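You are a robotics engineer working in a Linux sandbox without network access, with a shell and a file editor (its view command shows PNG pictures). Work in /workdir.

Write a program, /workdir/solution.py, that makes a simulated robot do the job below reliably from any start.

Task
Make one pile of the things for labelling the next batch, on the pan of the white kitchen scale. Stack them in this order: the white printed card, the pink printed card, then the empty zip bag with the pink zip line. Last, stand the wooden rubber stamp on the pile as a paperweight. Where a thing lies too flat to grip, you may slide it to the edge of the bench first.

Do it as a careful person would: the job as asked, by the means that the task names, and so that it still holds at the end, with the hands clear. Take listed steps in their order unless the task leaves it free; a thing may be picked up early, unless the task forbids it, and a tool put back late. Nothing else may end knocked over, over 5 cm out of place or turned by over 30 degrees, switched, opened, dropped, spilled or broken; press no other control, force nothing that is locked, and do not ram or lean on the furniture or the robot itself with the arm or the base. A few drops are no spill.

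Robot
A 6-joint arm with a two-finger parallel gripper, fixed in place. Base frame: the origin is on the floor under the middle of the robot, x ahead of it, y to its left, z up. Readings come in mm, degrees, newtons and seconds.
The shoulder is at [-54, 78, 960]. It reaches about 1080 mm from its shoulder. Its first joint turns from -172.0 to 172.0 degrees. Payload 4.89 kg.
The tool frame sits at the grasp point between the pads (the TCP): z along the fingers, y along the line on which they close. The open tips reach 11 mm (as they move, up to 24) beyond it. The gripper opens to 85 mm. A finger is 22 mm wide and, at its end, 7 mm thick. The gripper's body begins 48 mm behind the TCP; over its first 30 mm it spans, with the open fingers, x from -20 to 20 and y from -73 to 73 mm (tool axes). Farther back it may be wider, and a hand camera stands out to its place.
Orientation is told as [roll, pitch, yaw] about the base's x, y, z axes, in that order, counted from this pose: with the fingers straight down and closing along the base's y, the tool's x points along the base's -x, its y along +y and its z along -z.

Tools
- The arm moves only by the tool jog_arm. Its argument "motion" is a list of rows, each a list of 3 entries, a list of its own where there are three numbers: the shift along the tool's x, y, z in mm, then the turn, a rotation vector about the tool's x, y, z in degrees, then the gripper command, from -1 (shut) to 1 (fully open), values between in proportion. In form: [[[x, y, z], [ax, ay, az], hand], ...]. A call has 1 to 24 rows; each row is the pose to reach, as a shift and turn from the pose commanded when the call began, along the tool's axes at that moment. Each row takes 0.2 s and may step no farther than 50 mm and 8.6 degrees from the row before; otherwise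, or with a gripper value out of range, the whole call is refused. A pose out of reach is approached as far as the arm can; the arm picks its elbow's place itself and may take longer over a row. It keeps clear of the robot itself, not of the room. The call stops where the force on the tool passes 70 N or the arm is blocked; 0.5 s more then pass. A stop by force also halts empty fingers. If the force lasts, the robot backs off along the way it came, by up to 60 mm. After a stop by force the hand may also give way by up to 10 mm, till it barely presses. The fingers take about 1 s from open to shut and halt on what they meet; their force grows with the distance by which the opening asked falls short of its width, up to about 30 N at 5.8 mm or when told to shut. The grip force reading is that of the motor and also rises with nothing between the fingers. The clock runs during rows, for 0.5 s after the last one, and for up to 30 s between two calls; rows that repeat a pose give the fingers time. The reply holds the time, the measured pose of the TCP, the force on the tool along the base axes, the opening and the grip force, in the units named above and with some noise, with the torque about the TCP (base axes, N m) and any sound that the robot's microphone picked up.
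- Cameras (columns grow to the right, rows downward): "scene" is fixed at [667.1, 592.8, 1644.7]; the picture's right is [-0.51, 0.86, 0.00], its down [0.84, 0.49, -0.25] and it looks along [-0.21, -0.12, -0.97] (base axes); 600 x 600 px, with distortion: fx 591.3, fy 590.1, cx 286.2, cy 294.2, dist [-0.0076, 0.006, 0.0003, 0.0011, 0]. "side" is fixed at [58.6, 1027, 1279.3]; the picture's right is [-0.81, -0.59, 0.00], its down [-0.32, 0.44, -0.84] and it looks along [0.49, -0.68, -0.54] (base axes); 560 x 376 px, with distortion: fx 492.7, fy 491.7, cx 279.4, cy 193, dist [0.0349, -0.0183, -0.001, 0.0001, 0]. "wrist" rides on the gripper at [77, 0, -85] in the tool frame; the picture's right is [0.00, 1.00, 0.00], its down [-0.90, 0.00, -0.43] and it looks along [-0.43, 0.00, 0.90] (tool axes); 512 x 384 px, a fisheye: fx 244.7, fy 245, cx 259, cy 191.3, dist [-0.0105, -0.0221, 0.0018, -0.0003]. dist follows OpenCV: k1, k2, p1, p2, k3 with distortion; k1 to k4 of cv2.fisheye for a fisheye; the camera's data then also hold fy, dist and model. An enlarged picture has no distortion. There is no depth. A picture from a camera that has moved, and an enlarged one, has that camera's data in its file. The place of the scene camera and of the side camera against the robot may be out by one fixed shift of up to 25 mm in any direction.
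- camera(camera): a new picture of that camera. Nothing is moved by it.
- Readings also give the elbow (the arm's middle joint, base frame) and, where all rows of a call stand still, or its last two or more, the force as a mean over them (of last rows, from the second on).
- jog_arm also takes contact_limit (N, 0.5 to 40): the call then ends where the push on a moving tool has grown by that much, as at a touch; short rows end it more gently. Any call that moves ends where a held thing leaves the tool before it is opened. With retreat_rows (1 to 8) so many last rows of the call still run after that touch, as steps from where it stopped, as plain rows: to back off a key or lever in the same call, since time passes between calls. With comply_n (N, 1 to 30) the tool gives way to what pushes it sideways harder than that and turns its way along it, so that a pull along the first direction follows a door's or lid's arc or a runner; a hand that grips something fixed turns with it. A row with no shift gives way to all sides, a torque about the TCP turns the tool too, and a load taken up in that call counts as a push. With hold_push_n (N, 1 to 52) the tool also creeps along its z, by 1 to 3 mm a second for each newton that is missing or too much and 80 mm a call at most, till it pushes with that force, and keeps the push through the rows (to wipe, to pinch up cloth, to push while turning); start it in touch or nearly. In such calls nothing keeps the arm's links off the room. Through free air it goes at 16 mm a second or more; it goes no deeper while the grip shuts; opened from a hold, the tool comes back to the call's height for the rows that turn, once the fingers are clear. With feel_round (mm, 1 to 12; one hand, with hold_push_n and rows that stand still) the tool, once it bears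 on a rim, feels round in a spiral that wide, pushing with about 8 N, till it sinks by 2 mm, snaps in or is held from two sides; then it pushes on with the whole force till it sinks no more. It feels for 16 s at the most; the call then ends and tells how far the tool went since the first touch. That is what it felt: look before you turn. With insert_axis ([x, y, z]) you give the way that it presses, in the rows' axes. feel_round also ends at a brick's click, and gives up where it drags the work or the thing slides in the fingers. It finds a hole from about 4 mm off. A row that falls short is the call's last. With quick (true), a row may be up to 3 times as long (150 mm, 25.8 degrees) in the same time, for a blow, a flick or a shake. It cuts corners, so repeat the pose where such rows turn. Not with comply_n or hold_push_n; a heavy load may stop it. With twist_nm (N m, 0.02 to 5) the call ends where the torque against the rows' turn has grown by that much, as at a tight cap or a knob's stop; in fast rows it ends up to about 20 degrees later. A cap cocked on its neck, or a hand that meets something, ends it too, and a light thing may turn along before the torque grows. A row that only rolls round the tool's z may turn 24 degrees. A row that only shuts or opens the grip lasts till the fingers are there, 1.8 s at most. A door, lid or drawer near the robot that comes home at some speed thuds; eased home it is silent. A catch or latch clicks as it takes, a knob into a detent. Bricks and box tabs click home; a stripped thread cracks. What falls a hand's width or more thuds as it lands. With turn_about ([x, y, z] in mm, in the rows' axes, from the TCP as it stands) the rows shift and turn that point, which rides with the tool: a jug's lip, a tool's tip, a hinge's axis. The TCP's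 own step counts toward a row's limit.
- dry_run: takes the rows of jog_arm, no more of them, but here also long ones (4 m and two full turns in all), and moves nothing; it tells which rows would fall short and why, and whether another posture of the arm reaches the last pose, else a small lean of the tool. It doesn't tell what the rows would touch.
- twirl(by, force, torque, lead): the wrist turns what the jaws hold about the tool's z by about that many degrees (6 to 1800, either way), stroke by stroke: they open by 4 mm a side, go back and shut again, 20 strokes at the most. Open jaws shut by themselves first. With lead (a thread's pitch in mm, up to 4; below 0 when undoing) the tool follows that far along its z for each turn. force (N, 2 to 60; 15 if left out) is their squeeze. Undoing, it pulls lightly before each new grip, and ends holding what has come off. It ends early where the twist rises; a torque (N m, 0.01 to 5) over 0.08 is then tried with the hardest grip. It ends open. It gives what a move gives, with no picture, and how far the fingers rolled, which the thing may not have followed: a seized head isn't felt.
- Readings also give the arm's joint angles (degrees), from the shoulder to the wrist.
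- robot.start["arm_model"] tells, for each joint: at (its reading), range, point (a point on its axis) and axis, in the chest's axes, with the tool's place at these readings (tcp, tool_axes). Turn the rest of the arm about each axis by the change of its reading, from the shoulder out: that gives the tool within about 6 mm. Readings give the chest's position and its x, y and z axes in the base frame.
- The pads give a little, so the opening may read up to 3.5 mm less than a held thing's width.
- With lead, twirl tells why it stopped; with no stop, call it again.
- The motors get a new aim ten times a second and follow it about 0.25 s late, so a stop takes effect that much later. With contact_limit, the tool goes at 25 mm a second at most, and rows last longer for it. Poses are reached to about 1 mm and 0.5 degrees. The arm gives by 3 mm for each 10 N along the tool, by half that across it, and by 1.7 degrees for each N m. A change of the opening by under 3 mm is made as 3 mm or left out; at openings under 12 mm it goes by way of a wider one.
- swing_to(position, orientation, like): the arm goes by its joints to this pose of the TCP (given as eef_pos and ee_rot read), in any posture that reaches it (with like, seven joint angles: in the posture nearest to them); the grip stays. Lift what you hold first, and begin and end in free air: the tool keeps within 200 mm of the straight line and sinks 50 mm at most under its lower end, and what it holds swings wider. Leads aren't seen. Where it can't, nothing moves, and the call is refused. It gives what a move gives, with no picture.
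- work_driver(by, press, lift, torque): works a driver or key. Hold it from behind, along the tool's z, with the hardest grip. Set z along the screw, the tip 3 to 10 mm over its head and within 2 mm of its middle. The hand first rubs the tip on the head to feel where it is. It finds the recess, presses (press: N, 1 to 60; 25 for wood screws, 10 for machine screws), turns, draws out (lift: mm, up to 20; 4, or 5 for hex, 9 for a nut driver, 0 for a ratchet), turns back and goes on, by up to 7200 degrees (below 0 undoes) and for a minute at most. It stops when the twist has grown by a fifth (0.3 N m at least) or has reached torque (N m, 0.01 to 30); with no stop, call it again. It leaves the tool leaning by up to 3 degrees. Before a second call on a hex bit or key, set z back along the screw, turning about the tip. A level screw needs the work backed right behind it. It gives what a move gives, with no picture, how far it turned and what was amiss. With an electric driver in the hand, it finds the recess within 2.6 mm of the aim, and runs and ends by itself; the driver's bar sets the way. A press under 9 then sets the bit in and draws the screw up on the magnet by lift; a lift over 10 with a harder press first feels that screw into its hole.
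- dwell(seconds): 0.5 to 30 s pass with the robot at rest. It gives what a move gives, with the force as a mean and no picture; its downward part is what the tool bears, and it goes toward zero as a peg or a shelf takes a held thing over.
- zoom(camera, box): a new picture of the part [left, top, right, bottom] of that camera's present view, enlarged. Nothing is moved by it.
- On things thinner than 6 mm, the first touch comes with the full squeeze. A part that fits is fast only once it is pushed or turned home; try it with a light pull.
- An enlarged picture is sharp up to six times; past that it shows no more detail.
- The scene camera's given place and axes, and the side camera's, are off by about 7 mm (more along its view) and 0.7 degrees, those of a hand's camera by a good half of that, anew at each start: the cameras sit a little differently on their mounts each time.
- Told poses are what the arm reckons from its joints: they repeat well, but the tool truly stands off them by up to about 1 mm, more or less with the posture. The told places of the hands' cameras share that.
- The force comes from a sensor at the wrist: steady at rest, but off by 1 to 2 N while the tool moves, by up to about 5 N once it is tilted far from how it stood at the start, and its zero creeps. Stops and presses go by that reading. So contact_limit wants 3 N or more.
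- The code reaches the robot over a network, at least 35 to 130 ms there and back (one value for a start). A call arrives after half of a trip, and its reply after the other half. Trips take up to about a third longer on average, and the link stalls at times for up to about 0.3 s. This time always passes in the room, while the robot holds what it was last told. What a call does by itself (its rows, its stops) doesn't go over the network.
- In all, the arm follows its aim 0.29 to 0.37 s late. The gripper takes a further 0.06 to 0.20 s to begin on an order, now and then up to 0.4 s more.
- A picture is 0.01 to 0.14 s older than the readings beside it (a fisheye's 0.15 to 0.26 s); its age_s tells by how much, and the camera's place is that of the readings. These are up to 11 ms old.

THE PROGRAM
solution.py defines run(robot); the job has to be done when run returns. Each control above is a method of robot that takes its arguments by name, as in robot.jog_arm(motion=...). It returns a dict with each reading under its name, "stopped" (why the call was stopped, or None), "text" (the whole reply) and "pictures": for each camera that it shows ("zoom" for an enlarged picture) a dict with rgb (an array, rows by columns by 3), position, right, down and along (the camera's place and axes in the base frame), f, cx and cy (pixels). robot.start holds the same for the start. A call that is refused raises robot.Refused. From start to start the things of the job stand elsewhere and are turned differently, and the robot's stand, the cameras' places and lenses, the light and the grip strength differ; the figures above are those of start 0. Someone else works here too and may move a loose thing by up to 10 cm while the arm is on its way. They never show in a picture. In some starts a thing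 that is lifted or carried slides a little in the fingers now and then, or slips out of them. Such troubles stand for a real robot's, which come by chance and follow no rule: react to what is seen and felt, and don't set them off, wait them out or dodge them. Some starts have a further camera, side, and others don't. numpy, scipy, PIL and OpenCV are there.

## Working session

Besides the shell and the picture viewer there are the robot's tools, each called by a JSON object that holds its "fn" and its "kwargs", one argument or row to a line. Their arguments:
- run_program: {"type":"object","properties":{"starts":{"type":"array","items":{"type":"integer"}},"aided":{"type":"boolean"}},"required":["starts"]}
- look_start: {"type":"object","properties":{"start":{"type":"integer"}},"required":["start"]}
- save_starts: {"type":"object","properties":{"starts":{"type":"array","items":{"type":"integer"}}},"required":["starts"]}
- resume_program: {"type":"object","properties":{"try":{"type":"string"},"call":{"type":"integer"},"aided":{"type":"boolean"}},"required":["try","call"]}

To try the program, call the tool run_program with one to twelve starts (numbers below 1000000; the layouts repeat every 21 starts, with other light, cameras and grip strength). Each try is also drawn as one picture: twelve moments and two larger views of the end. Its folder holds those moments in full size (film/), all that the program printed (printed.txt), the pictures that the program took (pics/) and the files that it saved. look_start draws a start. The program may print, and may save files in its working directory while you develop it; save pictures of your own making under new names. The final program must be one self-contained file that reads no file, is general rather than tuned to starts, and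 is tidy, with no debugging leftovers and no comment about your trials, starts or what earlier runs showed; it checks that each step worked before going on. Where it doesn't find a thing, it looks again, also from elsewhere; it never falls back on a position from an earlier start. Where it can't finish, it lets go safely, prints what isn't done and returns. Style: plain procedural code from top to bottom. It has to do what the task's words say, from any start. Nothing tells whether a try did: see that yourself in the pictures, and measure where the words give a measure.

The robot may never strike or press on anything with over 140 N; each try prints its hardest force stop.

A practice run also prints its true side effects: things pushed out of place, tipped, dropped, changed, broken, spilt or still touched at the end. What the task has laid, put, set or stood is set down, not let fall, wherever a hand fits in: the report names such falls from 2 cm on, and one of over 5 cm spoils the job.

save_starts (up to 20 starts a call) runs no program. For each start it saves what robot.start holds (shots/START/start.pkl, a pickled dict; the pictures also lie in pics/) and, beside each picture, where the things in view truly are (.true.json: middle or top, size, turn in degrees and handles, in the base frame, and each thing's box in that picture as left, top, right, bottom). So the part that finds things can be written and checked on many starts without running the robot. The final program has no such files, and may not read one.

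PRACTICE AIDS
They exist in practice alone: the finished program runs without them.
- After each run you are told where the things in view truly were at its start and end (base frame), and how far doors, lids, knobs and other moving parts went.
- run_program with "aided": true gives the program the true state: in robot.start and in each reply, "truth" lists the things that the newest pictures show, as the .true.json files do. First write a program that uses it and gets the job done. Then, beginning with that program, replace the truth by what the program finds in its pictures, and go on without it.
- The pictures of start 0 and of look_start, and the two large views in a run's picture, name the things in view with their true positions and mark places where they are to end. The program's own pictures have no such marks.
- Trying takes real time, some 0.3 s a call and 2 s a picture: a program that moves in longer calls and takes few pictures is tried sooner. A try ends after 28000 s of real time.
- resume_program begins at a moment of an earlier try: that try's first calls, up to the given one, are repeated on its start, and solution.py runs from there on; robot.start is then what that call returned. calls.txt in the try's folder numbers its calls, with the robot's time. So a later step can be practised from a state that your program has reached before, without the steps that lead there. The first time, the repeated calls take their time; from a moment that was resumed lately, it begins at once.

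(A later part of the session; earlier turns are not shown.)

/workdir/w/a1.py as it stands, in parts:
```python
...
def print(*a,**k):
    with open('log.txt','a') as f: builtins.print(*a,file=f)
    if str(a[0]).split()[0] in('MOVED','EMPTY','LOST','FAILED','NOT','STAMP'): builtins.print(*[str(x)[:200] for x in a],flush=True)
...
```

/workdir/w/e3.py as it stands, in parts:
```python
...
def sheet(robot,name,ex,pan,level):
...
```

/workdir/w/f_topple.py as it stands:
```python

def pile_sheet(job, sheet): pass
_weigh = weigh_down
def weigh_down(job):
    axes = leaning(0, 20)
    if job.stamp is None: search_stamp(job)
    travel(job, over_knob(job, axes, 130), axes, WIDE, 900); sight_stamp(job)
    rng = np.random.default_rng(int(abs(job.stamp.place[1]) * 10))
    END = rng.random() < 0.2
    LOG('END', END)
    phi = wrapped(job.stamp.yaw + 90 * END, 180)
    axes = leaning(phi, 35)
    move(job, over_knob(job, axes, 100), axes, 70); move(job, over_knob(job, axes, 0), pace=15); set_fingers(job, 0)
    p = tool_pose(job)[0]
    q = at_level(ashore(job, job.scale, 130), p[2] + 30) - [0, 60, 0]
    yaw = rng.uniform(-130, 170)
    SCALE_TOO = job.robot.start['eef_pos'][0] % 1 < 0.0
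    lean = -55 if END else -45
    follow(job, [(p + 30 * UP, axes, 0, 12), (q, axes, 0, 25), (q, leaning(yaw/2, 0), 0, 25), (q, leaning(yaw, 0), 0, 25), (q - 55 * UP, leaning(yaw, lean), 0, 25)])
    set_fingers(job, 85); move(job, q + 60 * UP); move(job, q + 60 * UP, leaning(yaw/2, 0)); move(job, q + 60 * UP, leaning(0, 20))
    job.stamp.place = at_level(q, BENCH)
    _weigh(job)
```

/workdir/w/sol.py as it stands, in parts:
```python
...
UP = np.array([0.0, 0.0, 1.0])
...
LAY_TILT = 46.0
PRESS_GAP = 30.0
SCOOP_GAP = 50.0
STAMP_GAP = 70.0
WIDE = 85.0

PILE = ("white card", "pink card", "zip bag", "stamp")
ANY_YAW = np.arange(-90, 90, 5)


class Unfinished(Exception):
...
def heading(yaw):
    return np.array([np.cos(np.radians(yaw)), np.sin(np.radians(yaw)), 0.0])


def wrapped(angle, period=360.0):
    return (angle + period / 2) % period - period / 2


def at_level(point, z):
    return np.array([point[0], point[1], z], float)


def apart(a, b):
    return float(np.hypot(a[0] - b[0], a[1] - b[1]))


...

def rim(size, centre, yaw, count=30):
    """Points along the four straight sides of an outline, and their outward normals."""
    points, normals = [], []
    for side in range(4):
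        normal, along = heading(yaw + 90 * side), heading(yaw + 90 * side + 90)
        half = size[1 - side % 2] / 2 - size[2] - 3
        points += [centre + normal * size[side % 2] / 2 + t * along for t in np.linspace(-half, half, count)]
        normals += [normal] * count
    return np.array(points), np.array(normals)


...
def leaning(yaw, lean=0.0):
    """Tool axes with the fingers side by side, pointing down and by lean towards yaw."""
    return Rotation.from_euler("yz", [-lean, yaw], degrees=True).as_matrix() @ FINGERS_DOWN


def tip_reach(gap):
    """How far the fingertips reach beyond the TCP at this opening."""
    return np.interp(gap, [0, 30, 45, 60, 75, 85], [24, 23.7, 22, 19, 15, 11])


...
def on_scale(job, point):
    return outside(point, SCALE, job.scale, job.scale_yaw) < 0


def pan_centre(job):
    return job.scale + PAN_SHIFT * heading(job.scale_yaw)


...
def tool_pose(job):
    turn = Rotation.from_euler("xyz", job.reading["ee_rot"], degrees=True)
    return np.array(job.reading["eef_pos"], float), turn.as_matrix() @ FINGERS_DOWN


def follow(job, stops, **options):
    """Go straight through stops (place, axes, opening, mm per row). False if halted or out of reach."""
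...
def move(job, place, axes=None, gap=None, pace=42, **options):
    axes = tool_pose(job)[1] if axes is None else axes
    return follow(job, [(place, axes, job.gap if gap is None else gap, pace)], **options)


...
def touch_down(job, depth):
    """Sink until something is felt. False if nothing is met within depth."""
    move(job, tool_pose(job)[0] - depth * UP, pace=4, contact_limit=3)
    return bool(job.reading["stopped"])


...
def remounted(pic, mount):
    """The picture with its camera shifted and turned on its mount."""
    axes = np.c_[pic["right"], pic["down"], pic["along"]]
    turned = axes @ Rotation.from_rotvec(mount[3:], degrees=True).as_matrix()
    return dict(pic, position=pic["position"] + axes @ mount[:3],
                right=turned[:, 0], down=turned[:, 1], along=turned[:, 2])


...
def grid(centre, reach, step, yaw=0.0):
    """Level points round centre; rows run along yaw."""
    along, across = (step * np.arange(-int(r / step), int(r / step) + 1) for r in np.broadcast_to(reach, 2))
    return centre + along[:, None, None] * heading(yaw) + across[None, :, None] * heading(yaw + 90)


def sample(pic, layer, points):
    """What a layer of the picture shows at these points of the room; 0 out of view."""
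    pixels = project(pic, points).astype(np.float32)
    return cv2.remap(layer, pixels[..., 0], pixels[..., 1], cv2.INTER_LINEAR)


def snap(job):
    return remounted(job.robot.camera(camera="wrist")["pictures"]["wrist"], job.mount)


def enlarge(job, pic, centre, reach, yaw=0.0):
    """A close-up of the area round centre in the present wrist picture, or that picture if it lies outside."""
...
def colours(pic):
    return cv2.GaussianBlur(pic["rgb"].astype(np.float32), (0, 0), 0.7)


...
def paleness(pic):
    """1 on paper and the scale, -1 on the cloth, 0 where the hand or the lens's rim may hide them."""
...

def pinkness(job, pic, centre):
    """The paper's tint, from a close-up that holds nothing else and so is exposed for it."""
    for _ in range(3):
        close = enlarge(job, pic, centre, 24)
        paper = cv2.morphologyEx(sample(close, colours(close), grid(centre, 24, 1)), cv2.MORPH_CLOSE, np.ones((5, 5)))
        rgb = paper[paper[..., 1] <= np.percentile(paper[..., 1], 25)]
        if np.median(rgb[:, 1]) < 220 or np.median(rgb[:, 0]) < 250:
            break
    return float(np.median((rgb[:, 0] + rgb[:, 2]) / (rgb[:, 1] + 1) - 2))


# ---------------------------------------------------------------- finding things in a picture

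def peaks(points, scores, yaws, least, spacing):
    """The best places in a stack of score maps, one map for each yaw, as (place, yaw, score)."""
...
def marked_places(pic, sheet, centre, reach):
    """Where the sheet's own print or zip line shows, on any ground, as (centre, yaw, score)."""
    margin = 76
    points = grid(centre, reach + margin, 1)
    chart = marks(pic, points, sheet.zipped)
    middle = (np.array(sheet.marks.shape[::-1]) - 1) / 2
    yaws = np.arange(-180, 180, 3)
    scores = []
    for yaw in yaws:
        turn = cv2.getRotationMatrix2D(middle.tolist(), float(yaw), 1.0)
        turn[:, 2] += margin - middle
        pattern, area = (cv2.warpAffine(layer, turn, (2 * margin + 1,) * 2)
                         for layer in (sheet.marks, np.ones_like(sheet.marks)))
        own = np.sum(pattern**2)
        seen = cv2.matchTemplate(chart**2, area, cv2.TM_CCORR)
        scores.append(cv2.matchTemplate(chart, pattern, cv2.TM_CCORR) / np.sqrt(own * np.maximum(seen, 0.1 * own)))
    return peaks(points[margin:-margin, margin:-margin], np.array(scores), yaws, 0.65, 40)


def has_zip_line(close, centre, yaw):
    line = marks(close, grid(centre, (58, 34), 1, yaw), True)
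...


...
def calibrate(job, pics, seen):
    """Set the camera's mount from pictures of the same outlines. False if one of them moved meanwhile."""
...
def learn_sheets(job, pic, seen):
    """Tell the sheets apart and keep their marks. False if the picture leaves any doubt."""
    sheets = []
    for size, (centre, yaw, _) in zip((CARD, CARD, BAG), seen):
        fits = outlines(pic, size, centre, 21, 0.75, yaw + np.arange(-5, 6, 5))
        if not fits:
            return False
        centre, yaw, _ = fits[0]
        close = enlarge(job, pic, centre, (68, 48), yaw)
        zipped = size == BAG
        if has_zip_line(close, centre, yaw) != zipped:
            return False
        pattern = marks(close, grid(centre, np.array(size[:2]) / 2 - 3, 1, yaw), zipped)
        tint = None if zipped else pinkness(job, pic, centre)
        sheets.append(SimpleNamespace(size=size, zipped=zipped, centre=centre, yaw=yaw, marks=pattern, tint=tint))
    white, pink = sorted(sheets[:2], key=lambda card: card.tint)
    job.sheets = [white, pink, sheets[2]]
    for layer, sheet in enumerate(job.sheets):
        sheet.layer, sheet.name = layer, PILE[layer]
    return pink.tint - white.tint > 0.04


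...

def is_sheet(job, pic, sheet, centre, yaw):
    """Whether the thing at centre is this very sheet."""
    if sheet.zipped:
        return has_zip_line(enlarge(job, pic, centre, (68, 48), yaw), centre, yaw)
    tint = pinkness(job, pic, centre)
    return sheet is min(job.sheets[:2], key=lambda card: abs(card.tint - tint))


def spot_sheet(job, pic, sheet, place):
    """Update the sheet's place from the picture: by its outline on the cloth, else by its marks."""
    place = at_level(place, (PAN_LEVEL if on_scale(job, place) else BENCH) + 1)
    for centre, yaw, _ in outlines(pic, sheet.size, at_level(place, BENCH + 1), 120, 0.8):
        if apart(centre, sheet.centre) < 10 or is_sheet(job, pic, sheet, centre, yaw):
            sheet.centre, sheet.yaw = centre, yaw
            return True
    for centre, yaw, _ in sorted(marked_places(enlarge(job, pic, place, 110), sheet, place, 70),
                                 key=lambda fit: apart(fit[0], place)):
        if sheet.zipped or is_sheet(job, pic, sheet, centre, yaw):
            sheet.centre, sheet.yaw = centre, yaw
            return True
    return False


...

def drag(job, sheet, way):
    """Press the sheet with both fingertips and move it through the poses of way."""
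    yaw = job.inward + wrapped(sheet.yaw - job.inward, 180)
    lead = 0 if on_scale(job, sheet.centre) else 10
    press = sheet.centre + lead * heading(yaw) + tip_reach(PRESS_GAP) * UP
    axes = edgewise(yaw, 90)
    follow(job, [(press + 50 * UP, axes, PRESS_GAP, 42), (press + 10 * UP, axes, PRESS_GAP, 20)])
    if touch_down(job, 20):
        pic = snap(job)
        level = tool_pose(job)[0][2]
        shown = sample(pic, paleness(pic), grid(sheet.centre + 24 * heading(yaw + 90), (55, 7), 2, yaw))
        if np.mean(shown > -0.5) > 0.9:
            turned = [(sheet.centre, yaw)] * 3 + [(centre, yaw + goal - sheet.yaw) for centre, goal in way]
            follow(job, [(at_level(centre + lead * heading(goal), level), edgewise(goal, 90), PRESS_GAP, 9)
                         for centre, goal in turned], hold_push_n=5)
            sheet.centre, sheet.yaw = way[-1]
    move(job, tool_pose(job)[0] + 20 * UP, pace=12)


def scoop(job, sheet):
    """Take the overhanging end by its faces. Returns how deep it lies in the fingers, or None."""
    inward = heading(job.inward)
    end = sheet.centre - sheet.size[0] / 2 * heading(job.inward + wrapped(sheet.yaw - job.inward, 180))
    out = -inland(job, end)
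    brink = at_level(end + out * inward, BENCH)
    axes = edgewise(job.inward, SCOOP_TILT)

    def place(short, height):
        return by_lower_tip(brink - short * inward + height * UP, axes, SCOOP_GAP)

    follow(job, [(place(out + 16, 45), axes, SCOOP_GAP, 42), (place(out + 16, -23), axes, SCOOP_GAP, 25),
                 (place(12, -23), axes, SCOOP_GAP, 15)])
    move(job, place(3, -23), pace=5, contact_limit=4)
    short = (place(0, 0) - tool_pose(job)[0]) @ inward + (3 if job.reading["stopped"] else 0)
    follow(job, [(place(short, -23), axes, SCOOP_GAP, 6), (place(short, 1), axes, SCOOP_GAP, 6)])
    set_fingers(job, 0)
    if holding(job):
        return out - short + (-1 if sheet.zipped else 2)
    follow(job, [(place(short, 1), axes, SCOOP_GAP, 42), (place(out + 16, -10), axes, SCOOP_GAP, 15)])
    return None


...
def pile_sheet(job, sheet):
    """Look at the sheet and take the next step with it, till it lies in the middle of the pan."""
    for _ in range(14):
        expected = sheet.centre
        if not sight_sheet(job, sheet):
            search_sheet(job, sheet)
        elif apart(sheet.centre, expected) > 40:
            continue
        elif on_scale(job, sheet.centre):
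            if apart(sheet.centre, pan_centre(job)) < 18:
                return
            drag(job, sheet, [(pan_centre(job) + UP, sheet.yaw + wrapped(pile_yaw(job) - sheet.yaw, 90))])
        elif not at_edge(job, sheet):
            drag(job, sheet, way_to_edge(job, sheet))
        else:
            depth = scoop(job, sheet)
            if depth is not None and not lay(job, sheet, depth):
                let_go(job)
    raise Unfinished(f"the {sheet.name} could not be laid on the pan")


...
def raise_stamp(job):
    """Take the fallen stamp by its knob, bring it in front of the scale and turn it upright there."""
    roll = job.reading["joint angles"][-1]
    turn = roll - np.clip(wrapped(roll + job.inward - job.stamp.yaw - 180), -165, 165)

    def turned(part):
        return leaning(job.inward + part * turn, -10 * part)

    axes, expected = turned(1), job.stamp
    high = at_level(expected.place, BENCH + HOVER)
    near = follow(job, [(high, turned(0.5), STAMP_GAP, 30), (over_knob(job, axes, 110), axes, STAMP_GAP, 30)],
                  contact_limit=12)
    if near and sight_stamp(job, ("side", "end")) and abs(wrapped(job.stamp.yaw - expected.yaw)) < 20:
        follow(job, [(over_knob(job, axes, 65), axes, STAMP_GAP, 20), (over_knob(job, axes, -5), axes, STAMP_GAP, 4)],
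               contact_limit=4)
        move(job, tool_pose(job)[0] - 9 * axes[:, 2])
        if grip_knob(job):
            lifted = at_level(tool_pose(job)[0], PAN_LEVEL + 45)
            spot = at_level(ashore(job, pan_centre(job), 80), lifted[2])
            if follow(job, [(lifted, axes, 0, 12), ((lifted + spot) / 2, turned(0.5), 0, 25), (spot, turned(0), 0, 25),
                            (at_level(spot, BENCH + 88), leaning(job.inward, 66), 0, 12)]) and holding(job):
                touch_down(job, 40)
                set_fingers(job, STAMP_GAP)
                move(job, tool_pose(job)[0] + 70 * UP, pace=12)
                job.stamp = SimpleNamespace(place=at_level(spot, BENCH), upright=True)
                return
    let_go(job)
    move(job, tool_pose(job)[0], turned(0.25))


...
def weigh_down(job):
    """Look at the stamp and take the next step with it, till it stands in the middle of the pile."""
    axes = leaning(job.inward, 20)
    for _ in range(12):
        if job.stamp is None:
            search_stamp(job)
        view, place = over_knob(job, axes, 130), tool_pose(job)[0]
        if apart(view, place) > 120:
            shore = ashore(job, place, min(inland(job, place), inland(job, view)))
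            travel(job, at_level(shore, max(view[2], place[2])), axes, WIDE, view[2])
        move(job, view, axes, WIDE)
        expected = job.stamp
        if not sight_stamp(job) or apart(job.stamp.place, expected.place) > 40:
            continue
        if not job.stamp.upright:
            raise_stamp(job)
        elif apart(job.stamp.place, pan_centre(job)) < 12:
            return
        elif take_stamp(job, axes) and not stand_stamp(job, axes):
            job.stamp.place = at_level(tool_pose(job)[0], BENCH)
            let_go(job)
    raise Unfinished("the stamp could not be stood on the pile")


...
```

```bash
cd /workdir && grep -h "marked_places" runs/01[3-9]*/log.txt | grep -o "= \[\[\[[^]]*\], [-0-9.]*, [0-9.]*\]" | awk '{print $NF}' | sort | uniq -c | tr '\n' ' '; cp w/sol.py w/sol_v2.py; python3 - <<'E'
import re
p='/workdir/w/sol.py'; s=open(p).read()
def rep(a,b):
    global s
    assert s.count(a)==1,(s.count(a),a); s=s.replace(a,b)
i=s.index('def pinkness('); j=s.index('# ---------------------------------------------------------------- finding things')
s=s[:i]+'''def pinkness(close, centre, yaw):
    """A card's tint. Burnt-out paper has lost it, but it lasts round the print."""
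    rgb = sample(close, colours(close), grid(centre, (56, 31), 0.5, yaw)).reshape(-1, 3)
    rgb = rgb[(rgb.max(1) < 235) & (rgb.max(1) > 40)]
    return float(np.median((rgb[:, 0] + rgb[:, 2]) / (rgb[:, 1] + 1) - 2)) if len(rgb) else 0.0


'''+s[j:]
rep('''        tint = None if zipped else pinkness(job, pic, centre)
''','''        tint = pinkness(close, centre, yaw)
''')
rep("return pink.tint - white.tint > 0.04","return pink.tint - white.tint > 0.07")
rep('''    return peaks(points[margin:-margin, margin:-margin], np.array(scores), yaws, 0.65, 40)
''','''    return peaks(points[margin:-margin, margin:-margin], np.array(scores), yaws, max(0.7, np.max(scores) - 0.08), 40)
''')
rep('''    """Where the sheet's own print or zip line shows, on any ground, as (centre, yaw, score)."""''','''    """Where the sheet's own print or zip line shows, on any ground, best first, as (centre, yaw, score)."""''')
rep('''def is_sheet(job, pic, sheet, centre, yaw):
    """Whether the thing at centre is this very sheet."""
    if sheet.zipped:
        return has_zip_line(enlarge(job, pic, centre, (68, 48), yaw), centre, yaw)
    tint = pinkness(job, pic, centre)
''','''def is_sheet(job, close, sheet, centre, yaw):
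    """Whether the thing at centre is this very sheet."""
    if sheet.zipped:
        return has_zip_line(close, centre, yaw)
    tint = pinkness(close, centre, yaw)
''')
rep('''        if apart(centre, sheet.centre) < 10 or is_sheet(job, pic, sheet, centre, yaw):
            sheet.centre, sheet.yaw = centre, yaw
            return True
    for centre, yaw, _ in sorted(marked_places(enlarge(job, pic, place, 110), sheet, place, 70),
                                 key=lambda fit: apart(fit[0], place)):
        if sheet.zipped or is_sheet(job, pic, sheet, centre, yaw):
''','''        unmoved = apart(centre, sheet.centre) < 10
        if unmoved or is_sheet(job, enlarge(job, pic, centre, (68, 48), yaw), sheet, centre, yaw):
            sheet.centre, sheet.yaw = centre, yaw
            return True
    close = enlarge(job, pic, place, 110)
    for centre, yaw, _ in marked_places(close, sheet, place, 70):
        if sheet.zipped or is_sheet(job, close, sheet, centre, yaw):
''')
rep('''def rim(size, centre''','''def within(point, half, centre, yaw):
    """The nearest place to point in a level rectangle with these half sides."""
    frame = np.array([heading(yaw), heading(yaw + 90)])
    return at_level(centre + np.clip(frame @ (point - centre), np.negative(half), half) @ frame, point[2])


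def rim(size, centre''')
i=s.index('def drag('); j=s.index('def scoop(')
s=s[:i]+'''def press_spot(job, sheet, yaw):
    """Where to press a sheet: near its middle, but on the scale beside the rest of the pile and off the keys."""
    if not on_scale(job, sheet.centre):
        return sheet.centre + 10 * heading(yaw)
    outer = within(sheet.centre + 1.5 * (sheet.centre - pan_centre(job)), (36, 26), sheet.centre, yaw)
    return within(at_level(outer, sheet.centre[2]), (50, 62), pan_centre(job), job.scale_yaw)


def still_there(job, sheet, yaw):
    """Whether the strip of the sheet beside the pressing fingers shows where it should."""
    pic = snap(job)
    return np.mean(sample(pic, paleness(pic), grid(sheet.centre + 24 * heading(yaw + 90), (55, 7), 2, yaw)) > -0.5) > 0.9


def drag(job, sheet, way):
    """Press the sheet with both fingertips and move it through the poses of way."""
    yaw = job.inward + wrapped(sheet.yaw - job.inward, 180)
    raised = on_scale(job, sheet.centre)
    hold = press_spot(job, sheet, yaw) - sheet.centre

    def stop(centre, goal, level, pace):
        place = centre + Rotation.from_euler("z", goal - sheet.yaw, degrees=True).apply(hold)
        return at_level(place, level), leaning(yaw + goal - sheet.yaw - 90, LEAN if raised else 0), PRESS_GAP, pace

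    here, level = (sheet.centre, sheet.yaw), sheet.centre[2] + tip_reach(PRESS_GAP)
    near = follow(job, [stop(*here, level + 50, 42), stop(*here, level + 10, 20)])
    if near and touch_down(job, 20) and (raised or still_there(job, sheet, yaw)):
        level = tool_pose(job)[0][2]
        follow(job, [stop(*pose, level, 9) for pose in [here] * 3 + way], hold_push_n=5)
        sheet.centre, sheet.yaw = way[-1]
    move(job, tool_pose(job)[0] + 20 * UP, pace=12)


'''+s[j:]
rep('''PRESS_GAP = 30.0
''','''PRESS_GAP = 30.0
''')
rep('''WIDE = 85.0
''','''WIDE = 85.0

# The forearm's end stands out to the right of the hand: leaning that way draws it back over the free bench.
LEAN = 20.0
STAMP_TURN = -35.0
''')
rep('''    for _ in range(14):
        expected = sheet.centre
''','''    nudges = 0
    for _ in range(14):
        expected = sheet.centre
''')
rep('''            if apart(sheet.centre, pan_centre(job)) < 18:
                return
''','''            if apart(sheet.centre, pan_centre(job)) < (15 if nudges < 2 else 28):
                return
            nudges += 1
''')
rep('''    turn = roll - np.clip(wrapped(roll + job.inward - job.stamp.yaw - 180), -165, 165)

    def turned(part):
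        return leaning(job.inward + part * turn, -10 * part)
''','''    turn = roll - np.clip(wrapped(roll + job.inward + STAMP_TURN - job.stamp.yaw - 180), -165, 165)

    def turned(part):
        return leaning(job.inward + STAMP_TURN + part * turn, -10 * part)
''')
rep("axes = leaning(job.inward, 20)\n","axes = leaning(job.inward + STAMP_TURN, LEAN)\n")
open(p,'w').write(s)
E
sed -i 's/axes = leaning(0, 20)/axes = leaning(-35, 20)/; s/move(job, q + 60 \* UP, leaning(0, 20))/move(job, q + 60 * UP, leaning(-35, 20))/' w/f_topple.py
cat w/sol.py w/dev.py w/f_moved.py > solution.py; python3 -c "import solution"; awk 'length>120' w/sol.py
```

```text
      1 0.68]       1 0.93]       1 0.94]       2 0.95]       3 0.96]       7 0.97]      23 0.98]      35 0.99]             if not (calibrate(job, [overview, turned, low], seen) and learn_sheets(job, remounted(low, job.mount), seen)):
    return np.mean(sample(pic, paleness(pic), grid(sheet.centre + 24 * heading(yaw + 90), (55, 7), 2, yaw)) > -0.5) > 0.9
```

```bash
cd /workdir && python3 - <<'E'
p='/workdir/w/sol.py'; s=open(p).read()
def rep(a,b):
    global s
    assert s.count(a)==1,(s.count(a),a); s=s.replace(a,b)
rep('''            if not (calibrate(job, [overview, turned, low], seen) and learn_sheets(job, remounted(low, job.mount), seen)):
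                continue
''','''            if not calibrate(job, [overview, turned, low], seen):
                continue
            if not learn_sheets(job, remounted(low, job.mount), seen):
                continue
''')
rep('''    return np.mean(sample(pic, paleness(pic), grid(sheet.centre + 24 * heading(yaw + 90), (55, 7), 2, yaw)) > -0.5) > 0.9
''','''    strip = grid(sheet.centre + 24 * heading(yaw + 90), (55, 7), 2, yaw)
    return np.mean(sample(pic, paleness(pic), strip) > -0.5) > 0.9
''')
open(p,'w').write(s)
E
diff w/sol_v2.py w/sol.py | head -220; awk 'length>120' w/sol.py; cat w/sol.py w/dev.py w/f_moved.py > solution.py; python3 -c "import solution"
```

```text
40a41,44
> # The forearm's end stands out to the right of the hand: leaning that way draws it back over the free bench.
> LEAN = 20.0
> STAMP_TURN = -35.0
> 
74a79,84
> def within(point, half, centre, yaw):
>     """The nearest place to point in a level rectangle with these half sides."""
>     frame = np.array([heading(yaw), heading(yaw + 90)])
>     return at_level(centre + np.clip(frame @ (point - centre), np.negative(half), half) @ frame, point[2])
> 
> 
291,299c301,305
< def pinkness(job, pic, centre):
<     """The paper's tint, from a close-up that holds nothing else and so is exposed for it."""
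<     for _ in range(3):
<         close = enlarge(job, pic, centre, 24)
<         paper = cv2.morphologyEx(sample(close, colours(close), grid(centre, 24, 1)), cv2.MORPH_CLOSE, np.ones((5, 5)))
<         rgb = paper[paper[..., 1] <= np.percentile(paper[..., 1], 25)]
<         if np.median(rgb[:, 1]) < 220 or np.median(rgb[:, 0]) < 250:
<             break
<     return float(np.median((rgb[:, 0] + rgb[:, 2]) / (rgb[:, 1] + 1) - 2))
---
> def pinkness(close, centre, yaw):
>     """A card's tint. Burnt-out paper has lost it, but it lasts round the print."""
>     rgb = sample(close, colours(close), grid(centre, (56, 31), 0.5, yaw)).reshape(-1, 3)
>     rgb = rgb[(rgb.max(1) < 235) & (rgb.max(1) > 40)]
>     return float(np.median((rgb[:, 0] + rgb[:, 2]) / (rgb[:, 1] + 1) - 2)) if len(rgb) else 0.0
355c361
<     """Where the sheet's own print or zip line shows, on any ground, as (centre, yaw, score)."""
---
>     """Where the sheet's own print or zip line shows, on any ground, best first, as (centre, yaw, score)."""
370c376
<     return peaks(points[margin:-margin, margin:-margin], np.array(scores), yaws, 0.65, 40)
---
>     return peaks(points[margin:-margin, margin:-margin], np.array(scores), yaws, max(0.7, np.max(scores) - 0.08), 40)
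510c516
<         tint = None if zipped else pinkness(job, pic, centre)
---
>         tint = pinkness(close, centre, yaw)
516c522
<     return pink.tint - white.tint > 0.04
---
>     return pink.tint - white.tint > 0.07
564c570,572
<             if not (calibrate(job, [overview, turned, low], seen) and learn_sheets(job, remounted(low, job.mount), seen)):
---
>             if not calibrate(job, [overview, turned, low], seen):
>                 continue
>             if not learn_sheets(job, remounted(low, job.mount), seen):
579c587
< def is_sheet(job, pic, sheet, centre, yaw):
---
> def is_sheet(job, close, sheet, centre, yaw):
582,583c590,591
<         return has_zip_line(enlarge(job, pic, centre, (68, 48), yaw), centre, yaw)
<     tint = pinkness(job, pic, centre)
---
>         return has_zip_line(close, centre, yaw)
>     tint = pinkness(close, centre, yaw)
591c599,600
<         if apart(centre, sheet.centre) < 10 or is_sheet(job, pic, sheet, centre, yaw):
---
>         unmoved = apart(centre, sheet.centre) < 10
>         if unmoved or is_sheet(job, enlarge(job, pic, centre, (68, 48), yaw), sheet, centre, yaw):
594,596c603,605
<     for centre, yaw, _ in sorted(marked_places(enlarge(job, pic, place, 110), sheet, place, 70),
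<                                  key=lambda fit: apart(fit[0], place)):
<         if sheet.zipped or is_sheet(job, pic, sheet, centre, yaw):
---
>     close = enlarge(job, pic, place, 110)
>     for centre, yaw, _ in marked_places(close, sheet, place, 70):
>         if sheet.zipped or is_sheet(job, close, sheet, centre, yaw):
661a671,685
> def press_spot(job, sheet, yaw):
>     """Where to press a sheet: near its middle, but on the scale beside the rest of the pile and off the keys."""
>     if not on_scale(job, sheet.centre):
>         return sheet.centre + 10 * heading(yaw)
>     outer = within(sheet.centre + 1.5 * (sheet.centre - pan_centre(job)), (36, 26), sheet.centre, yaw)
>     return within(at_level(outer, sheet.centre[2]), (50, 62), pan_centre(job), job.scale_yaw)
> 
> 
> def still_there(job, sheet, yaw):
>     """Whether the strip of the sheet beside the pressing fingers shows where it should."""
>     pic = snap(job)
>     strip = grid(sheet.centre + 24 * heading(yaw + 90), (55, 7), 2, yaw)
>     return np.mean(sample(pic, paleness(pic), strip) > -0.5) > 0.9
> 
> 
665,670c689,698
<     lead = 0 if on_scale(job, sheet.centre) else 10
<     press = sheet.centre + lead * heading(yaw) + tip_reach(PRESS_GAP) * UP
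<     axes = edgewise(yaw, 90)
<     follow(job, [(press + 50 * UP, axes, PRESS_GAP, 42), (press + 10 * UP, axes, PRESS_GAP, 20)])
<     if touch_down(job, 20):
<         pic = snap(job)
---
>     raised = on_scale(job, sheet.centre)
>     hold = press_spot(job, sheet, yaw) - sheet.centre
> 
>     def stop(centre, goal, level, pace):
>         place = centre + Rotation.from_euler("z", goal - sheet.yaw, degrees=True).apply(hold)
>         return at_level(place, level), leaning(yaw + goal - sheet.yaw - 90, LEAN if raised else 0), PRESS_GAP, pace
> 
>     here, level = (sheet.centre, sheet.yaw), sheet.centre[2] + tip_reach(PRESS_GAP)
>     near = follow(job, [stop(*here, level + 50, 42), stop(*here, level + 10, 20)])
>     if near and touch_down(job, 20) and (raised or still_there(job, sheet, yaw)):
672,677c700,701
<         shown = sample(pic, paleness(pic), grid(sheet.centre + 24 * heading(yaw + 90), (55, 7), 2, yaw))
<         if np.mean(shown > -0.5) > 0.9:
<             turned = [(sheet.centre, yaw)] * 3 + [(centre, yaw + goal - sheet.yaw) for centre, goal in way]
<             follow(job, [(at_level(centre + lead * heading(goal), level), edgewise(goal, 90), PRESS_GAP, 9)
<                          for centre, goal in turned], hold_push_n=5)
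<             sheet.centre, sheet.yaw = way[-1]
---
>         follow(job, [stop(*pose, level, 9) for pose in [here] * 3 + way], hold_push_n=5)
>         sheet.centre, sheet.yaw = way[-1]
749a774
>     nudges = 0
757c782
<             if apart(sheet.centre, pan_centre(job)) < 18:
---
>             if apart(sheet.centre, pan_centre(job)) < (15 if nudges < 2 else 28):
758a784
>             nudges += 1
813c839
<     turn = roll - np.clip(wrapped(roll + job.inward - job.stamp.yaw - 180), -165, 165)
---
>     turn = roll - np.clip(wrapped(roll + job.inward + STAMP_TURN - job.stamp.yaw - 180), -165, 165)
816c842
<         return leaning(job.inward + part * turn, -10 * part)
---
>         return leaning(job.inward + STAMP_TURN + part * turn, -10 * part)
875c901
<     axes = leaning(job.inward, 20)
---
>     axes = leaning(job.inward + STAMP_TURN, LEAN)
```

{"fn": "run_program", "kwargs": {
  "starts": [33,34,35,36,37],
  "aided": true
}}

```text
start 33: the program ran to its end; ended at 269 s after 169 calls; force stops 0; side effects: none; picture: runs/020_start33/film.png
truly, at the start (base frame, mm): spare white card middle [490.0, 660.0, 722.0], its own corners [[429.0, 618.0, 720.0], [556.0, 627.0, 720.0], [551.0, 702.0, 720.0], [424.0, 693.0, 720.0]], 100% lying open; kitchen scale pan top [773.0, 495.0, 738.0], turned -90.0 degrees; batch card middle [490.0, 560.0, 722.0], its own corners [[427.0, 522.0, 720.0], [553.0, 522.0, 720.0], [553.0, 598.0, 720.0], [427.0, 598.0, 720.0]], 100% lying open; large zip bag middle [508.0, 780.0, 721.0], its own corners [[574.0, 740.0, 721.0], [571.0, 825.0, 721.0], [446.0, 820.0, 720.0], [449.0, 735.0, 720.0]], 100% lying open; rubber stamp middle [502.0, 173.0, 759.0], turned -80.0 degrees
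truly, at the end (base frame, mm): spare white card middle [780.0, 512.0, 739.0], its own corners [[718.0, 471.0, 739.0], [845.0, 477.0, 738.0], [842.0, 552.0, 738.0], [715.0, 547.0, 738.0]], 100% lying open; kitchen scale pan top [773.0, 495.0, 738.0], turned -90.0 degrees; batch card middle [779.0, 512.0, 739.0], its own corners [[717.0, 473.0, 739.0], [844.0, 476.0, 739.0], [842.0, 552.0, 739.0], [715.0, 549.0, 739.0]], 100% lying open; large zip bag middle [771.0, 489.0, 740.0], its own corners [[835.0, 447.0, 738.0], [836.0, 531.0, 741.0], [711.0, 532.0, 740.0], [710.0, 447.0, 738.0]], 100% lying open; rubber stamp middle [775.0, 499.0, 779.0], turned -77.0 degrees; kitchen scale middle [755.0, 495.0, 729.0], turned -90.0 degrees; kitchen scale tare button middle [669.0, 440.0, 739.0], slid to -0.0 (shut 0.0, open 2.0); spoon middle [755.0, 620.0, 729.0], turned 178.0 degrees; small yellow bowl middle [965.0, 475.0, 744.0], turned 0.0 degrees; mixed cracker bag middle [750.0, 232.0, 887.0], turned -167.0 degrees; mixed cracker bag middle [821.0, 219.0, 890.0], turned 145.0 degrees; cream cracker middle [956.0, 635.0, 727.0], turned 180.0 degrees; mixed cracker bag middle [729.0, 224.0, 827.0], turned -142.0 degrees; red cracker middle [968.0, 615.0, 727.0], turned -120.0 degrees; mixed cracker bag middle [794.0, 220.0, 820.0], turned 154.0 degrees; orange cracker middle [968.0, 655.0, 727.0], turned 120.0 degrees
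truly, parts that move: sealer arm turns from -22 (shut) to 0 (open) degrees: -22 at the start, -22 to -22 on the way, -22 at the end; sealer timer dial turns from -120 (shut) to 120 (open) degrees: -85.7 at the start, -85.7 to -85.7 on the way, -85.7 at the end; kitchen scale tare button slides from 0 (shut) to 2 (open) mm: -0 at the start, -0 to -0 on the way, -0 at the end
Done: the white card, the pink card and the zip bag lie on the pan, under the stamp.

start 34: the program ran to its end; ended at 238 s after 160 calls; force stops 0; side effects: none; picture: runs/020_start34/film.png
truly, at the start (base frame, mm): spare white card middle [540.0, 610.0, 722.0], its own corners [[479.0, 568.0, 720.0], [606.0, 577.0, 720.0], [601.0, 652.0, 720.0], [474.0, 643.0, 720.0]], 100% lying open; kitchen scale pan top [823.0, 445.0, 738.0], turned -90.0 degrees; batch card middle [540.0, 510.0, 722.0], its own corners [[477.0, 472.0, 720.0], [603.0, 472.0, 720.0], [603.0, 548.0, 720.0], [477.0, 548.0, 720.0]], 100% lying open; large zip bag middle [558.0, 730.0, 721.0], its own corners [[624.0, 690.0, 721.0], [621.0, 775.0, 721.0], [496.0, 770.0, 720.0], [499.0, 685.0, 720.0]], 100% lying open; rubber stamp middle [481.0, 31.0, 759.0], turned -53.0 degrees; kitchen scale tare button middle [719.0, 390.0, 739.0], slid to -0.0 (shut 0.0, open 2.0); spoon middle [805.0, 570.0, 729.0], turned 178.0 degrees
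truly, at the end (base frame, mm): spare white card middle [823.0, 443.0, 739.0], its own corners [[760.0, 405.0, 739.0], [887.0, 405.0, 738.0], [887.0, 481.0, 738.0], [760.0, 481.0, 738.0]], 100% lying open; kitchen scale pan top [823.0, 445.0, 738.0], turned -90.0 degrees; batch card middle [827.0, 443.0, 739.0], its own corners [[763.0, 407.0, 739.0], [890.0, 403.0, 739.0], [892.0, 479.0, 739.0], [765.0, 483.0, 739.0]], 100% lying open; large zip bag middle [817.0, 467.0, 740.0], its own corners [[885.0, 430.0, 740.0], [878.0, 515.0, 738.0], [753.0, 503.0, 738.0], [761.0, 419.0, 741.0]], 100% lying open; rubber stamp middle [825.0, 446.0, 779.0], turned -53.0 degrees; kitchen scale middle [805.0, 445.0, 729.0], turned -90.0 degrees; kitchen scale tare button middle [719.0, 390.0, 739.0], slid to -0.0 (shut 0.0, open 2.0); spoon middle [805.0, 570.0, 729.0], turned 178.0 degrees; small yellow bowl middle [1015.0, 425.0, 744.0], turned 0.0 degrees; mixed cracker bag middle [800.0, 182.0, 887.0], turned -167.0 degrees; mixed cracker bag middle [871.0, 169.0, 890.0], turned 145.0 degrees; mixed cracker bag middle [779.0, 174.0, 827.0], turned -142.0 degrees; cream cracker middle [1006.0, 585.0, 727.0], turned 180.0 degrees; red cracker middle [1018.0, 565.0, 727.0], turned -120.0 degrees; mixed cracker bag middle [844.0, 170.0, 820.0], turned 154.0 degrees; mixed cracker bag middle [774.0, 137.0, 914.0], turned -171.0 degrees
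truly, parts that move: kitchen scale tare button slides from 0 (shut) to 2 (open) mm: -0 at the start, -0 to -0 on the way, -0 at the end; sealer arm turns from -22 (shut) to 0 (open) degrees: -22 at the start, -22 to -22 on the way, -22 at the end; sealer timer dial turns from -120 (shut) to 120 (open) degrees: -85.7 at the start, -85.7 to -85.7 on the way, -85.7 at the end
Done: the white card, the pink card and the zip bag lie on the pan, under the stamp.

start 35: the program ran to its end; ended at 241 s after 156 calls; force stops 0; side effects: none; picture: runs/020_start35/film.png
truly, at the start (base frame, mm): spare white card middle [440.0, 560.0, 722.0], its own corners [[379.0, 518.0, 720.0], [506.0, 527.0, 720.0], [501.0, 602.0, 720.0], [374.0, 593.0, 720.0]], 100% lying open; kitchen scale pan top [723.0, 395.0, 738.0], turned -90.0 degrees; batch card middle [440.0, 460.0, 722.0], its own corners [[377.0, 422.0, 720.0], [503.0, 422.0, 720.0], [503.0, 498.0, 720.0], [377.0, 498.0, 720.0]], 100% lying open; large zip bag middle [458.0, 680.0, 721.0], its own corners [[524.0, 640.0, 721.0], [521.0, 725.0, 721.0], [396.0, 720.0, 720.0], [399.0, 635.0, 720.0]], 100% lying open; rubber stamp middle [510.0, 221.0, 759.0], turned 136.0 degrees; mixed cracker bag middle [613.0, 21.0, 886.0], turned -76.0 degrees; mixed cracker bag middle [632.0, 88.0, 908.0], turned -110.0 degrees; mixed cracker bag middle [670.0, 29.0, 908.0], turned -90.0 degrees; mixed cracker bag middle [672.0, -3.0, 918.0], turned 154.0 degrees; mixed cracker bag middle [642.0, 57.0, 860.0], turned -78.0 degrees; mixed cracker bag middle [624.0, 81.0, 851.0], turned -123.0 degrees; mixed cracker bag middle [659.0, -40.0, 873.0], turned -40.0 degrees; mixed cracker bag middle [624.0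, 8.0, 821.0], turned -83.0 degrees; mixed cracker bag middle [679.0, 34.0, 889.0], turned 152.0 degrees; mixed cracker bag middle [674.0, 87.0, 914.0], turned -171.0 degrees; mixed cracker bag middle [673.0, 47.0, 818.0], turned -142.0 degrees
truly, at the end (base frame, mm): spare white card middle [724.0, 371.0, 739.0], its own corners [[659.0, 336.0, 738.0], [786.0, 330.0, 738.0], [790.0, 406.0, 738.0], [663.0, 412.0, 738.0]], 100% lying open; kitchen scale pan top [723.0, 395.0, 738.0], turned -90.0 degrees; batch card middle [723.0, 396.0, 739.0], its own corners [[658.0, 360.0, 740.0], [785.0, 356.0, 739.0], [788.0, 432.0, 738.0], [661.0, 436.0, 738.0]], 100% lying open; large zip bag middle [717.0, 395.0, 740.0], its own corners [[783.0, 354.0, 740.0], [781.0, 439.0, 740.0], [656.0, 437.0, 739.0], [658.0, 352.0, 740.0]], 100% lying open; rubber stamp middle [726.0, 396.0, 779.0], turned 136.0 degrees; kitchen scale middle [705.0, 395.0, 729.0], turned -90.0 degrees; kitchen scale tare button middle [619.0, 340.0, 739.0], slid to -0.0 (shut 0.0, open 2.0); spoon middle [705.0, 520.0, 729.0], turned 178.0 degrees; small yellow bowl middle [915.0, 375.0, 744.0], turned 0.0 degrees; mixed cracker bag middle [700.0, 132.0, 887.0], turned -167.0 degrees; mixed cracker bag middle [771.0, 119.0, 890.0], turned 145.0 degrees; cream cracker middle [906.0, 535.0, 727.0], turned 180.0 degrees; mixed cracker bag middle [679.0, 124.0, 827.0], turned -142.0 degrees; red cracker middle [918.0, 515.0, 727.0], turned -120.0 degrees; mixed cracker bag middle [744.0, 120.0, 820.0], turned 154.0 degrees; orange cracker middle [918.0, 555.0, 727.0], turned 120.0 degrees
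truly, parts that move: sealer timer dial turns from -120 (shut) to 120 (open) degrees: -85.7 at the start, -85.7 to -85.7 on the way, -85.7 at the end; sealer arm turns from -22 (shut) to 0 (open) degrees: -22 at the start, -22 to -22 on the way, -22 at the end; kitchen scale tare button slides from 0 (shut) to 2 (open) mm: -0 at the start, -0 to -0 on the way, -0 at the end
EVENT search_sheet [('pink card', [450.0, 384.9, 721.0], -8.05)]
Done: the white card, the pink card and the zip bag lie on the pan, under the stamp.

start 36: the program ran to its end; ended at 221 s after 138 calls; force stops 0; side effects: none; picture: runs/020_start36/film.png
truly, at the start (base frame, mm): spare white card middle [490.0, 610.0, 722.0], its own corners [[429.0, 568.0, 720.0], [556.0, 577.0, 720.0], [551.0, 652.0, 720.0], [424.0, 643.0, 720.0]], 100% lying open; kitchen scale pan top [773.0, 445.0, 738.0], turned -90.0 degrees; batch card middle [490.0, 510.0, 722.0], its own corners [[427.0, 472.0, 720.0], [553.0, 472.0, 720.0], [553.0, 548.0, 720.0], [427.0, 548.0, 720.0]], 100% lying open; large zip bag middle [508.0, 730.0, 721.0], its own corners [[574.0, 690.0, 721.0], [571.0, 775.0, 721.0], [446.0, 770.0, 720.0], [449.0, 685.0, 720.0]], 100% lying open; rubber stamp middle [410.0, 277.0, 759.0], turned -36.0 degrees; mixed cracker bag middle [663.0, 71.0, 886.0], turned -76.0 degrees; mixed cracker bag middle [709.0, 10.0, 873.0], turned -40.0 degrees; mixed cracker bag middle [722.0, 47.0, 918.0], turned 154.0 degrees; mixed cracker bag middle [674.0, 58.0, 821.0], turned -83.0 degrees; mixed cracker bag middle [720.0, 79.0, 908.0], turned -90.0 degrees; mixed cracker bag middle [692.0, 107.0, 860.0], turned -78.0 degrees; mixed cracker bag middle [682.0,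 138.0, 908.0], turned -110.0 degrees; mixed cracker bag middle [674.0, 131.0, 851.0], turned -123.0 degrees; mixed cracker bag middle [729.0, 84.0, 889.0], turned 152.0 degrees; mixed cracker bag middle [724.0, 6.0, 823.0], turned -24.0 degrees; mixed cracker bag middle [715.0, 91.0, 840.0], turned 178.0 degrees
truly, at the end (base frame, mm): spare white card middle [775.0, 422.0, 739.0], its own corners [[711.0, 385.0, 738.0], [838.0, 383.0, 738.0], [839.0, 458.0, 738.0], [712.0, 461.0, 738.0]], 100% lying open; kitchen scale pan top [773.0, 445.0, 738.0], turned -90.0 degrees; batch card middle [778.0, 423.0, 739.0], its own corners [[713.0, 387.0, 739.0], [840.0, 383.0, 739.0], [843.0, 459.0, 739.0], [716.0, 463.0, 739.0]], 100% lying open; large zip bag middle [773.0, 446.0, 740.0], its own corners [[837.0, 402.0, 740.0], [839.0, 487.0, 738.0], [714.0, 490.0, 738.0], [713.0, 405.0, 740.0]], 100% lying open; rubber stamp middle [773.0, 444.0, 779.0], turned -41.0 degrees; kitchen scale middle [755.0, 445.0, 729.0], turned -90.0 degrees; kitchen scale tare button middle [669.0, 390.0, 739.0], slid to -0.0 (shut 0.0, open 2.0); spoon middle [755.0, 570.0, 729.0], turned 178.0 degrees; mixed cracker bag middle [750.0, 182.0, 887.0], turned -167.0 degrees; small yellow bowl middle [965.0, 425.0, 744.0], turned 0.0 degrees; mixed cracker bag middle [821.0, 169.0, 890.0], turned 145.0 degrees; mixed cracker bag middle [729.0, 174.0, 827.0], turned -142.0 degrees; cream cracker middle [956.0, 585.0, 727.0], turned 180.0 degrees; red cracker middle [968.0, 565.0, 727.0], turned -120.0 degrees; mixed cracker bag middle [794.0, 170.0, 820.0], turned 154.0 degrees; mixed cracker bag middle [724.0, 137.0, 914.0], turned -171.0 degrees
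truly, parts that move: sealer timer dial turns from -120 (shut) to 120 (open) degrees: -85.7 at the start, -85.7 to -85.7 on the way, -85.7 at the end; sealer arm turns from -22 (shut) to 0 (open) degrees: -22 at the start, -22 to -22 on the way, -22 at the end; kitchen scale tare button slides from 0 (shut) to 2 (open) mm: -0 at the start, -0 to -0 on the way, -0 at the end
EVENT search_sheet [('pink card', [480.4, 600.6, 721.0], -21.46)]
Done: the white card, the pink card and the zip bag lie on the pan, under the stamp.

start 37: the program ran to its end; ended at 279 s after 179 calls; force stops 0; side effects: none; picture: runs/020_start37/film.png
truly, at the start (base frame, mm): spare white card middle [440.0, 660.0, 722.0], its own corners [[379.0, 618.0, 720.0], [506.0, 627.0, 720.0], [501.0, 702.0, 720.0], [374.0, 693.0, 720.0]], 100% lying open; kitchen scale pan top [723.0, 495.0, 738.0], turned -90.0 degrees; batch card middle [440.0, 560.0, 722.0], its own corners [[377.0, 522.0, 720.0], [503.0, 522.0, 720.0], [503.0, 598.0, 720.0], [377.0, 598.0, 720.0]], 100% lying open; large zip bag middle [458.0, 780.0, 721.0], its own corners [[524.0, 740.0, 721.0], [521.0, 825.0, 721.0], [396.0, 820.0, 720.0], [399.0, 735.0, 720.0]], 100% lying open; rubber stamp middle [357.0, 113.0, 759.0], turned 151.0 degrees; mixed cracker bag middle [632.0, 188.0, 908.0], turned -110.0 degrees; mixed cracker bag middle [613.0, 121.0, 886.0], turned -76.0 degrees; mixed cracker bag middle [624.0, 181.0, 851.0], turned -123.0 degrees; mixed cracker bag middle [674.0, 187.0, 914.0], turned -171.0 degrees; mixed cracker bag middle [642.0, 157.0, 860.0], turned -78.0 degrees; mixed cracker bag middle [670.0, 129.0, 908.0], turned -90.0 degrees; mixed cracker bag middle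 [679.0, 134.0, 889.0], turned 152.0 degrees; mixed cracker bag middle [672.0, 97.0, 918.0], turned 154.0 degrees; mixed cracker bag middle [700.0, 232.0, 887.0], turned -167.0 degrees; mixed cracker bag middle [624.0, 108.0, 821.0], turned -83.0 degrees; mixed cracker bag middle [679.0, 224.0, 827.0], turned -142.0 degrees
truly, at the end (base frame, mm): spare white card middle [722.0, 526.0, 739.0], its own corners [[660.0, 486.0, 738.0], [787.0, 490.0, 738.0], [784.0, 566.0, 738.0], [658.0, 562.0, 738.0]], 100% lying open; kitchen scale pan top [723.0, 495.0, 738.0], turned -90.0 degrees; batch card middle [724.0, 495.0, 739.0], its own corners [[661.0, 456.0, 738.0], [788.0, 457.0, 738.0], [787.0, 533.0, 739.0], [660.0, 532.0, 739.0]], 100% lying open; large zip bag middle [719.0, 492.0, 740.0], its own corners [[782.0, 448.0, 739.0], [784.0, 533.0, 741.0], [659.0, 536.0, 740.0], [657.0, 451.0, 739.0]], 100% lying open; rubber stamp middle [724.0, 497.0, 779.0], turned 151.0 degrees; kitchen scale middle [705.0, 495.0, 729.0], turned -90.0 degrees; kitchen scale tare button middle [619.0, 440.0, 739.0], slid to -0.0 (shut 0.0, open 2.0); spoon middle [705.0, 620.0, 729.0], turned 178.0 degrees; small yellow bowl middle [915.0, 475.0, 744.0], turned 0.0 degrees; mixed cracker bag middle [700.0, 232.0, 887.0], turned -167.0 degrees; mixed cracker bag middle [771.0, 219.0, 890.0], turned 145.0 degrees; mixed cracker bag middle [679.0, 224.0, 827.0], turned -142.0 degrees; cream cracker middle [906.0, 635.0, 727.0], turned 180.0 degrees; red cracker middle [918.0, 615.0, 727.0], turned -120.0 degrees; mixed cracker bag middle [744.0, 220.0, 820.0], turned 154.0 degrees; mixed cracker bag middle [674.0, 187.0, 914.0], turned -171.0 degrees
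truly, parts that move: sealer arm turns from -22 (shut) to 0 (open) degrees: -22 at the start, -22 to -22 on the way, -22 at the end; sealer timer dial turns from -120 (shut) to 120 (open) degrees: -85.7 at the start, -85.7 to -85.7 on the way, -85.7 at the end; kitchen scale tare button slides from 0 (shut) to 2 (open) mm: -0 at the start, -0 to -0 on the way, -0 at the end
EVENT search_sheet [('pink card', [460.7, 640.0, 721.0], -26.39)]
STOP stopped in row 14: the held thing left the tool; the commanded pose is now the measured one
EVENT let_go []
Done: the white card, the pink card and the zip bag lie on the pan, under the stamp.
```

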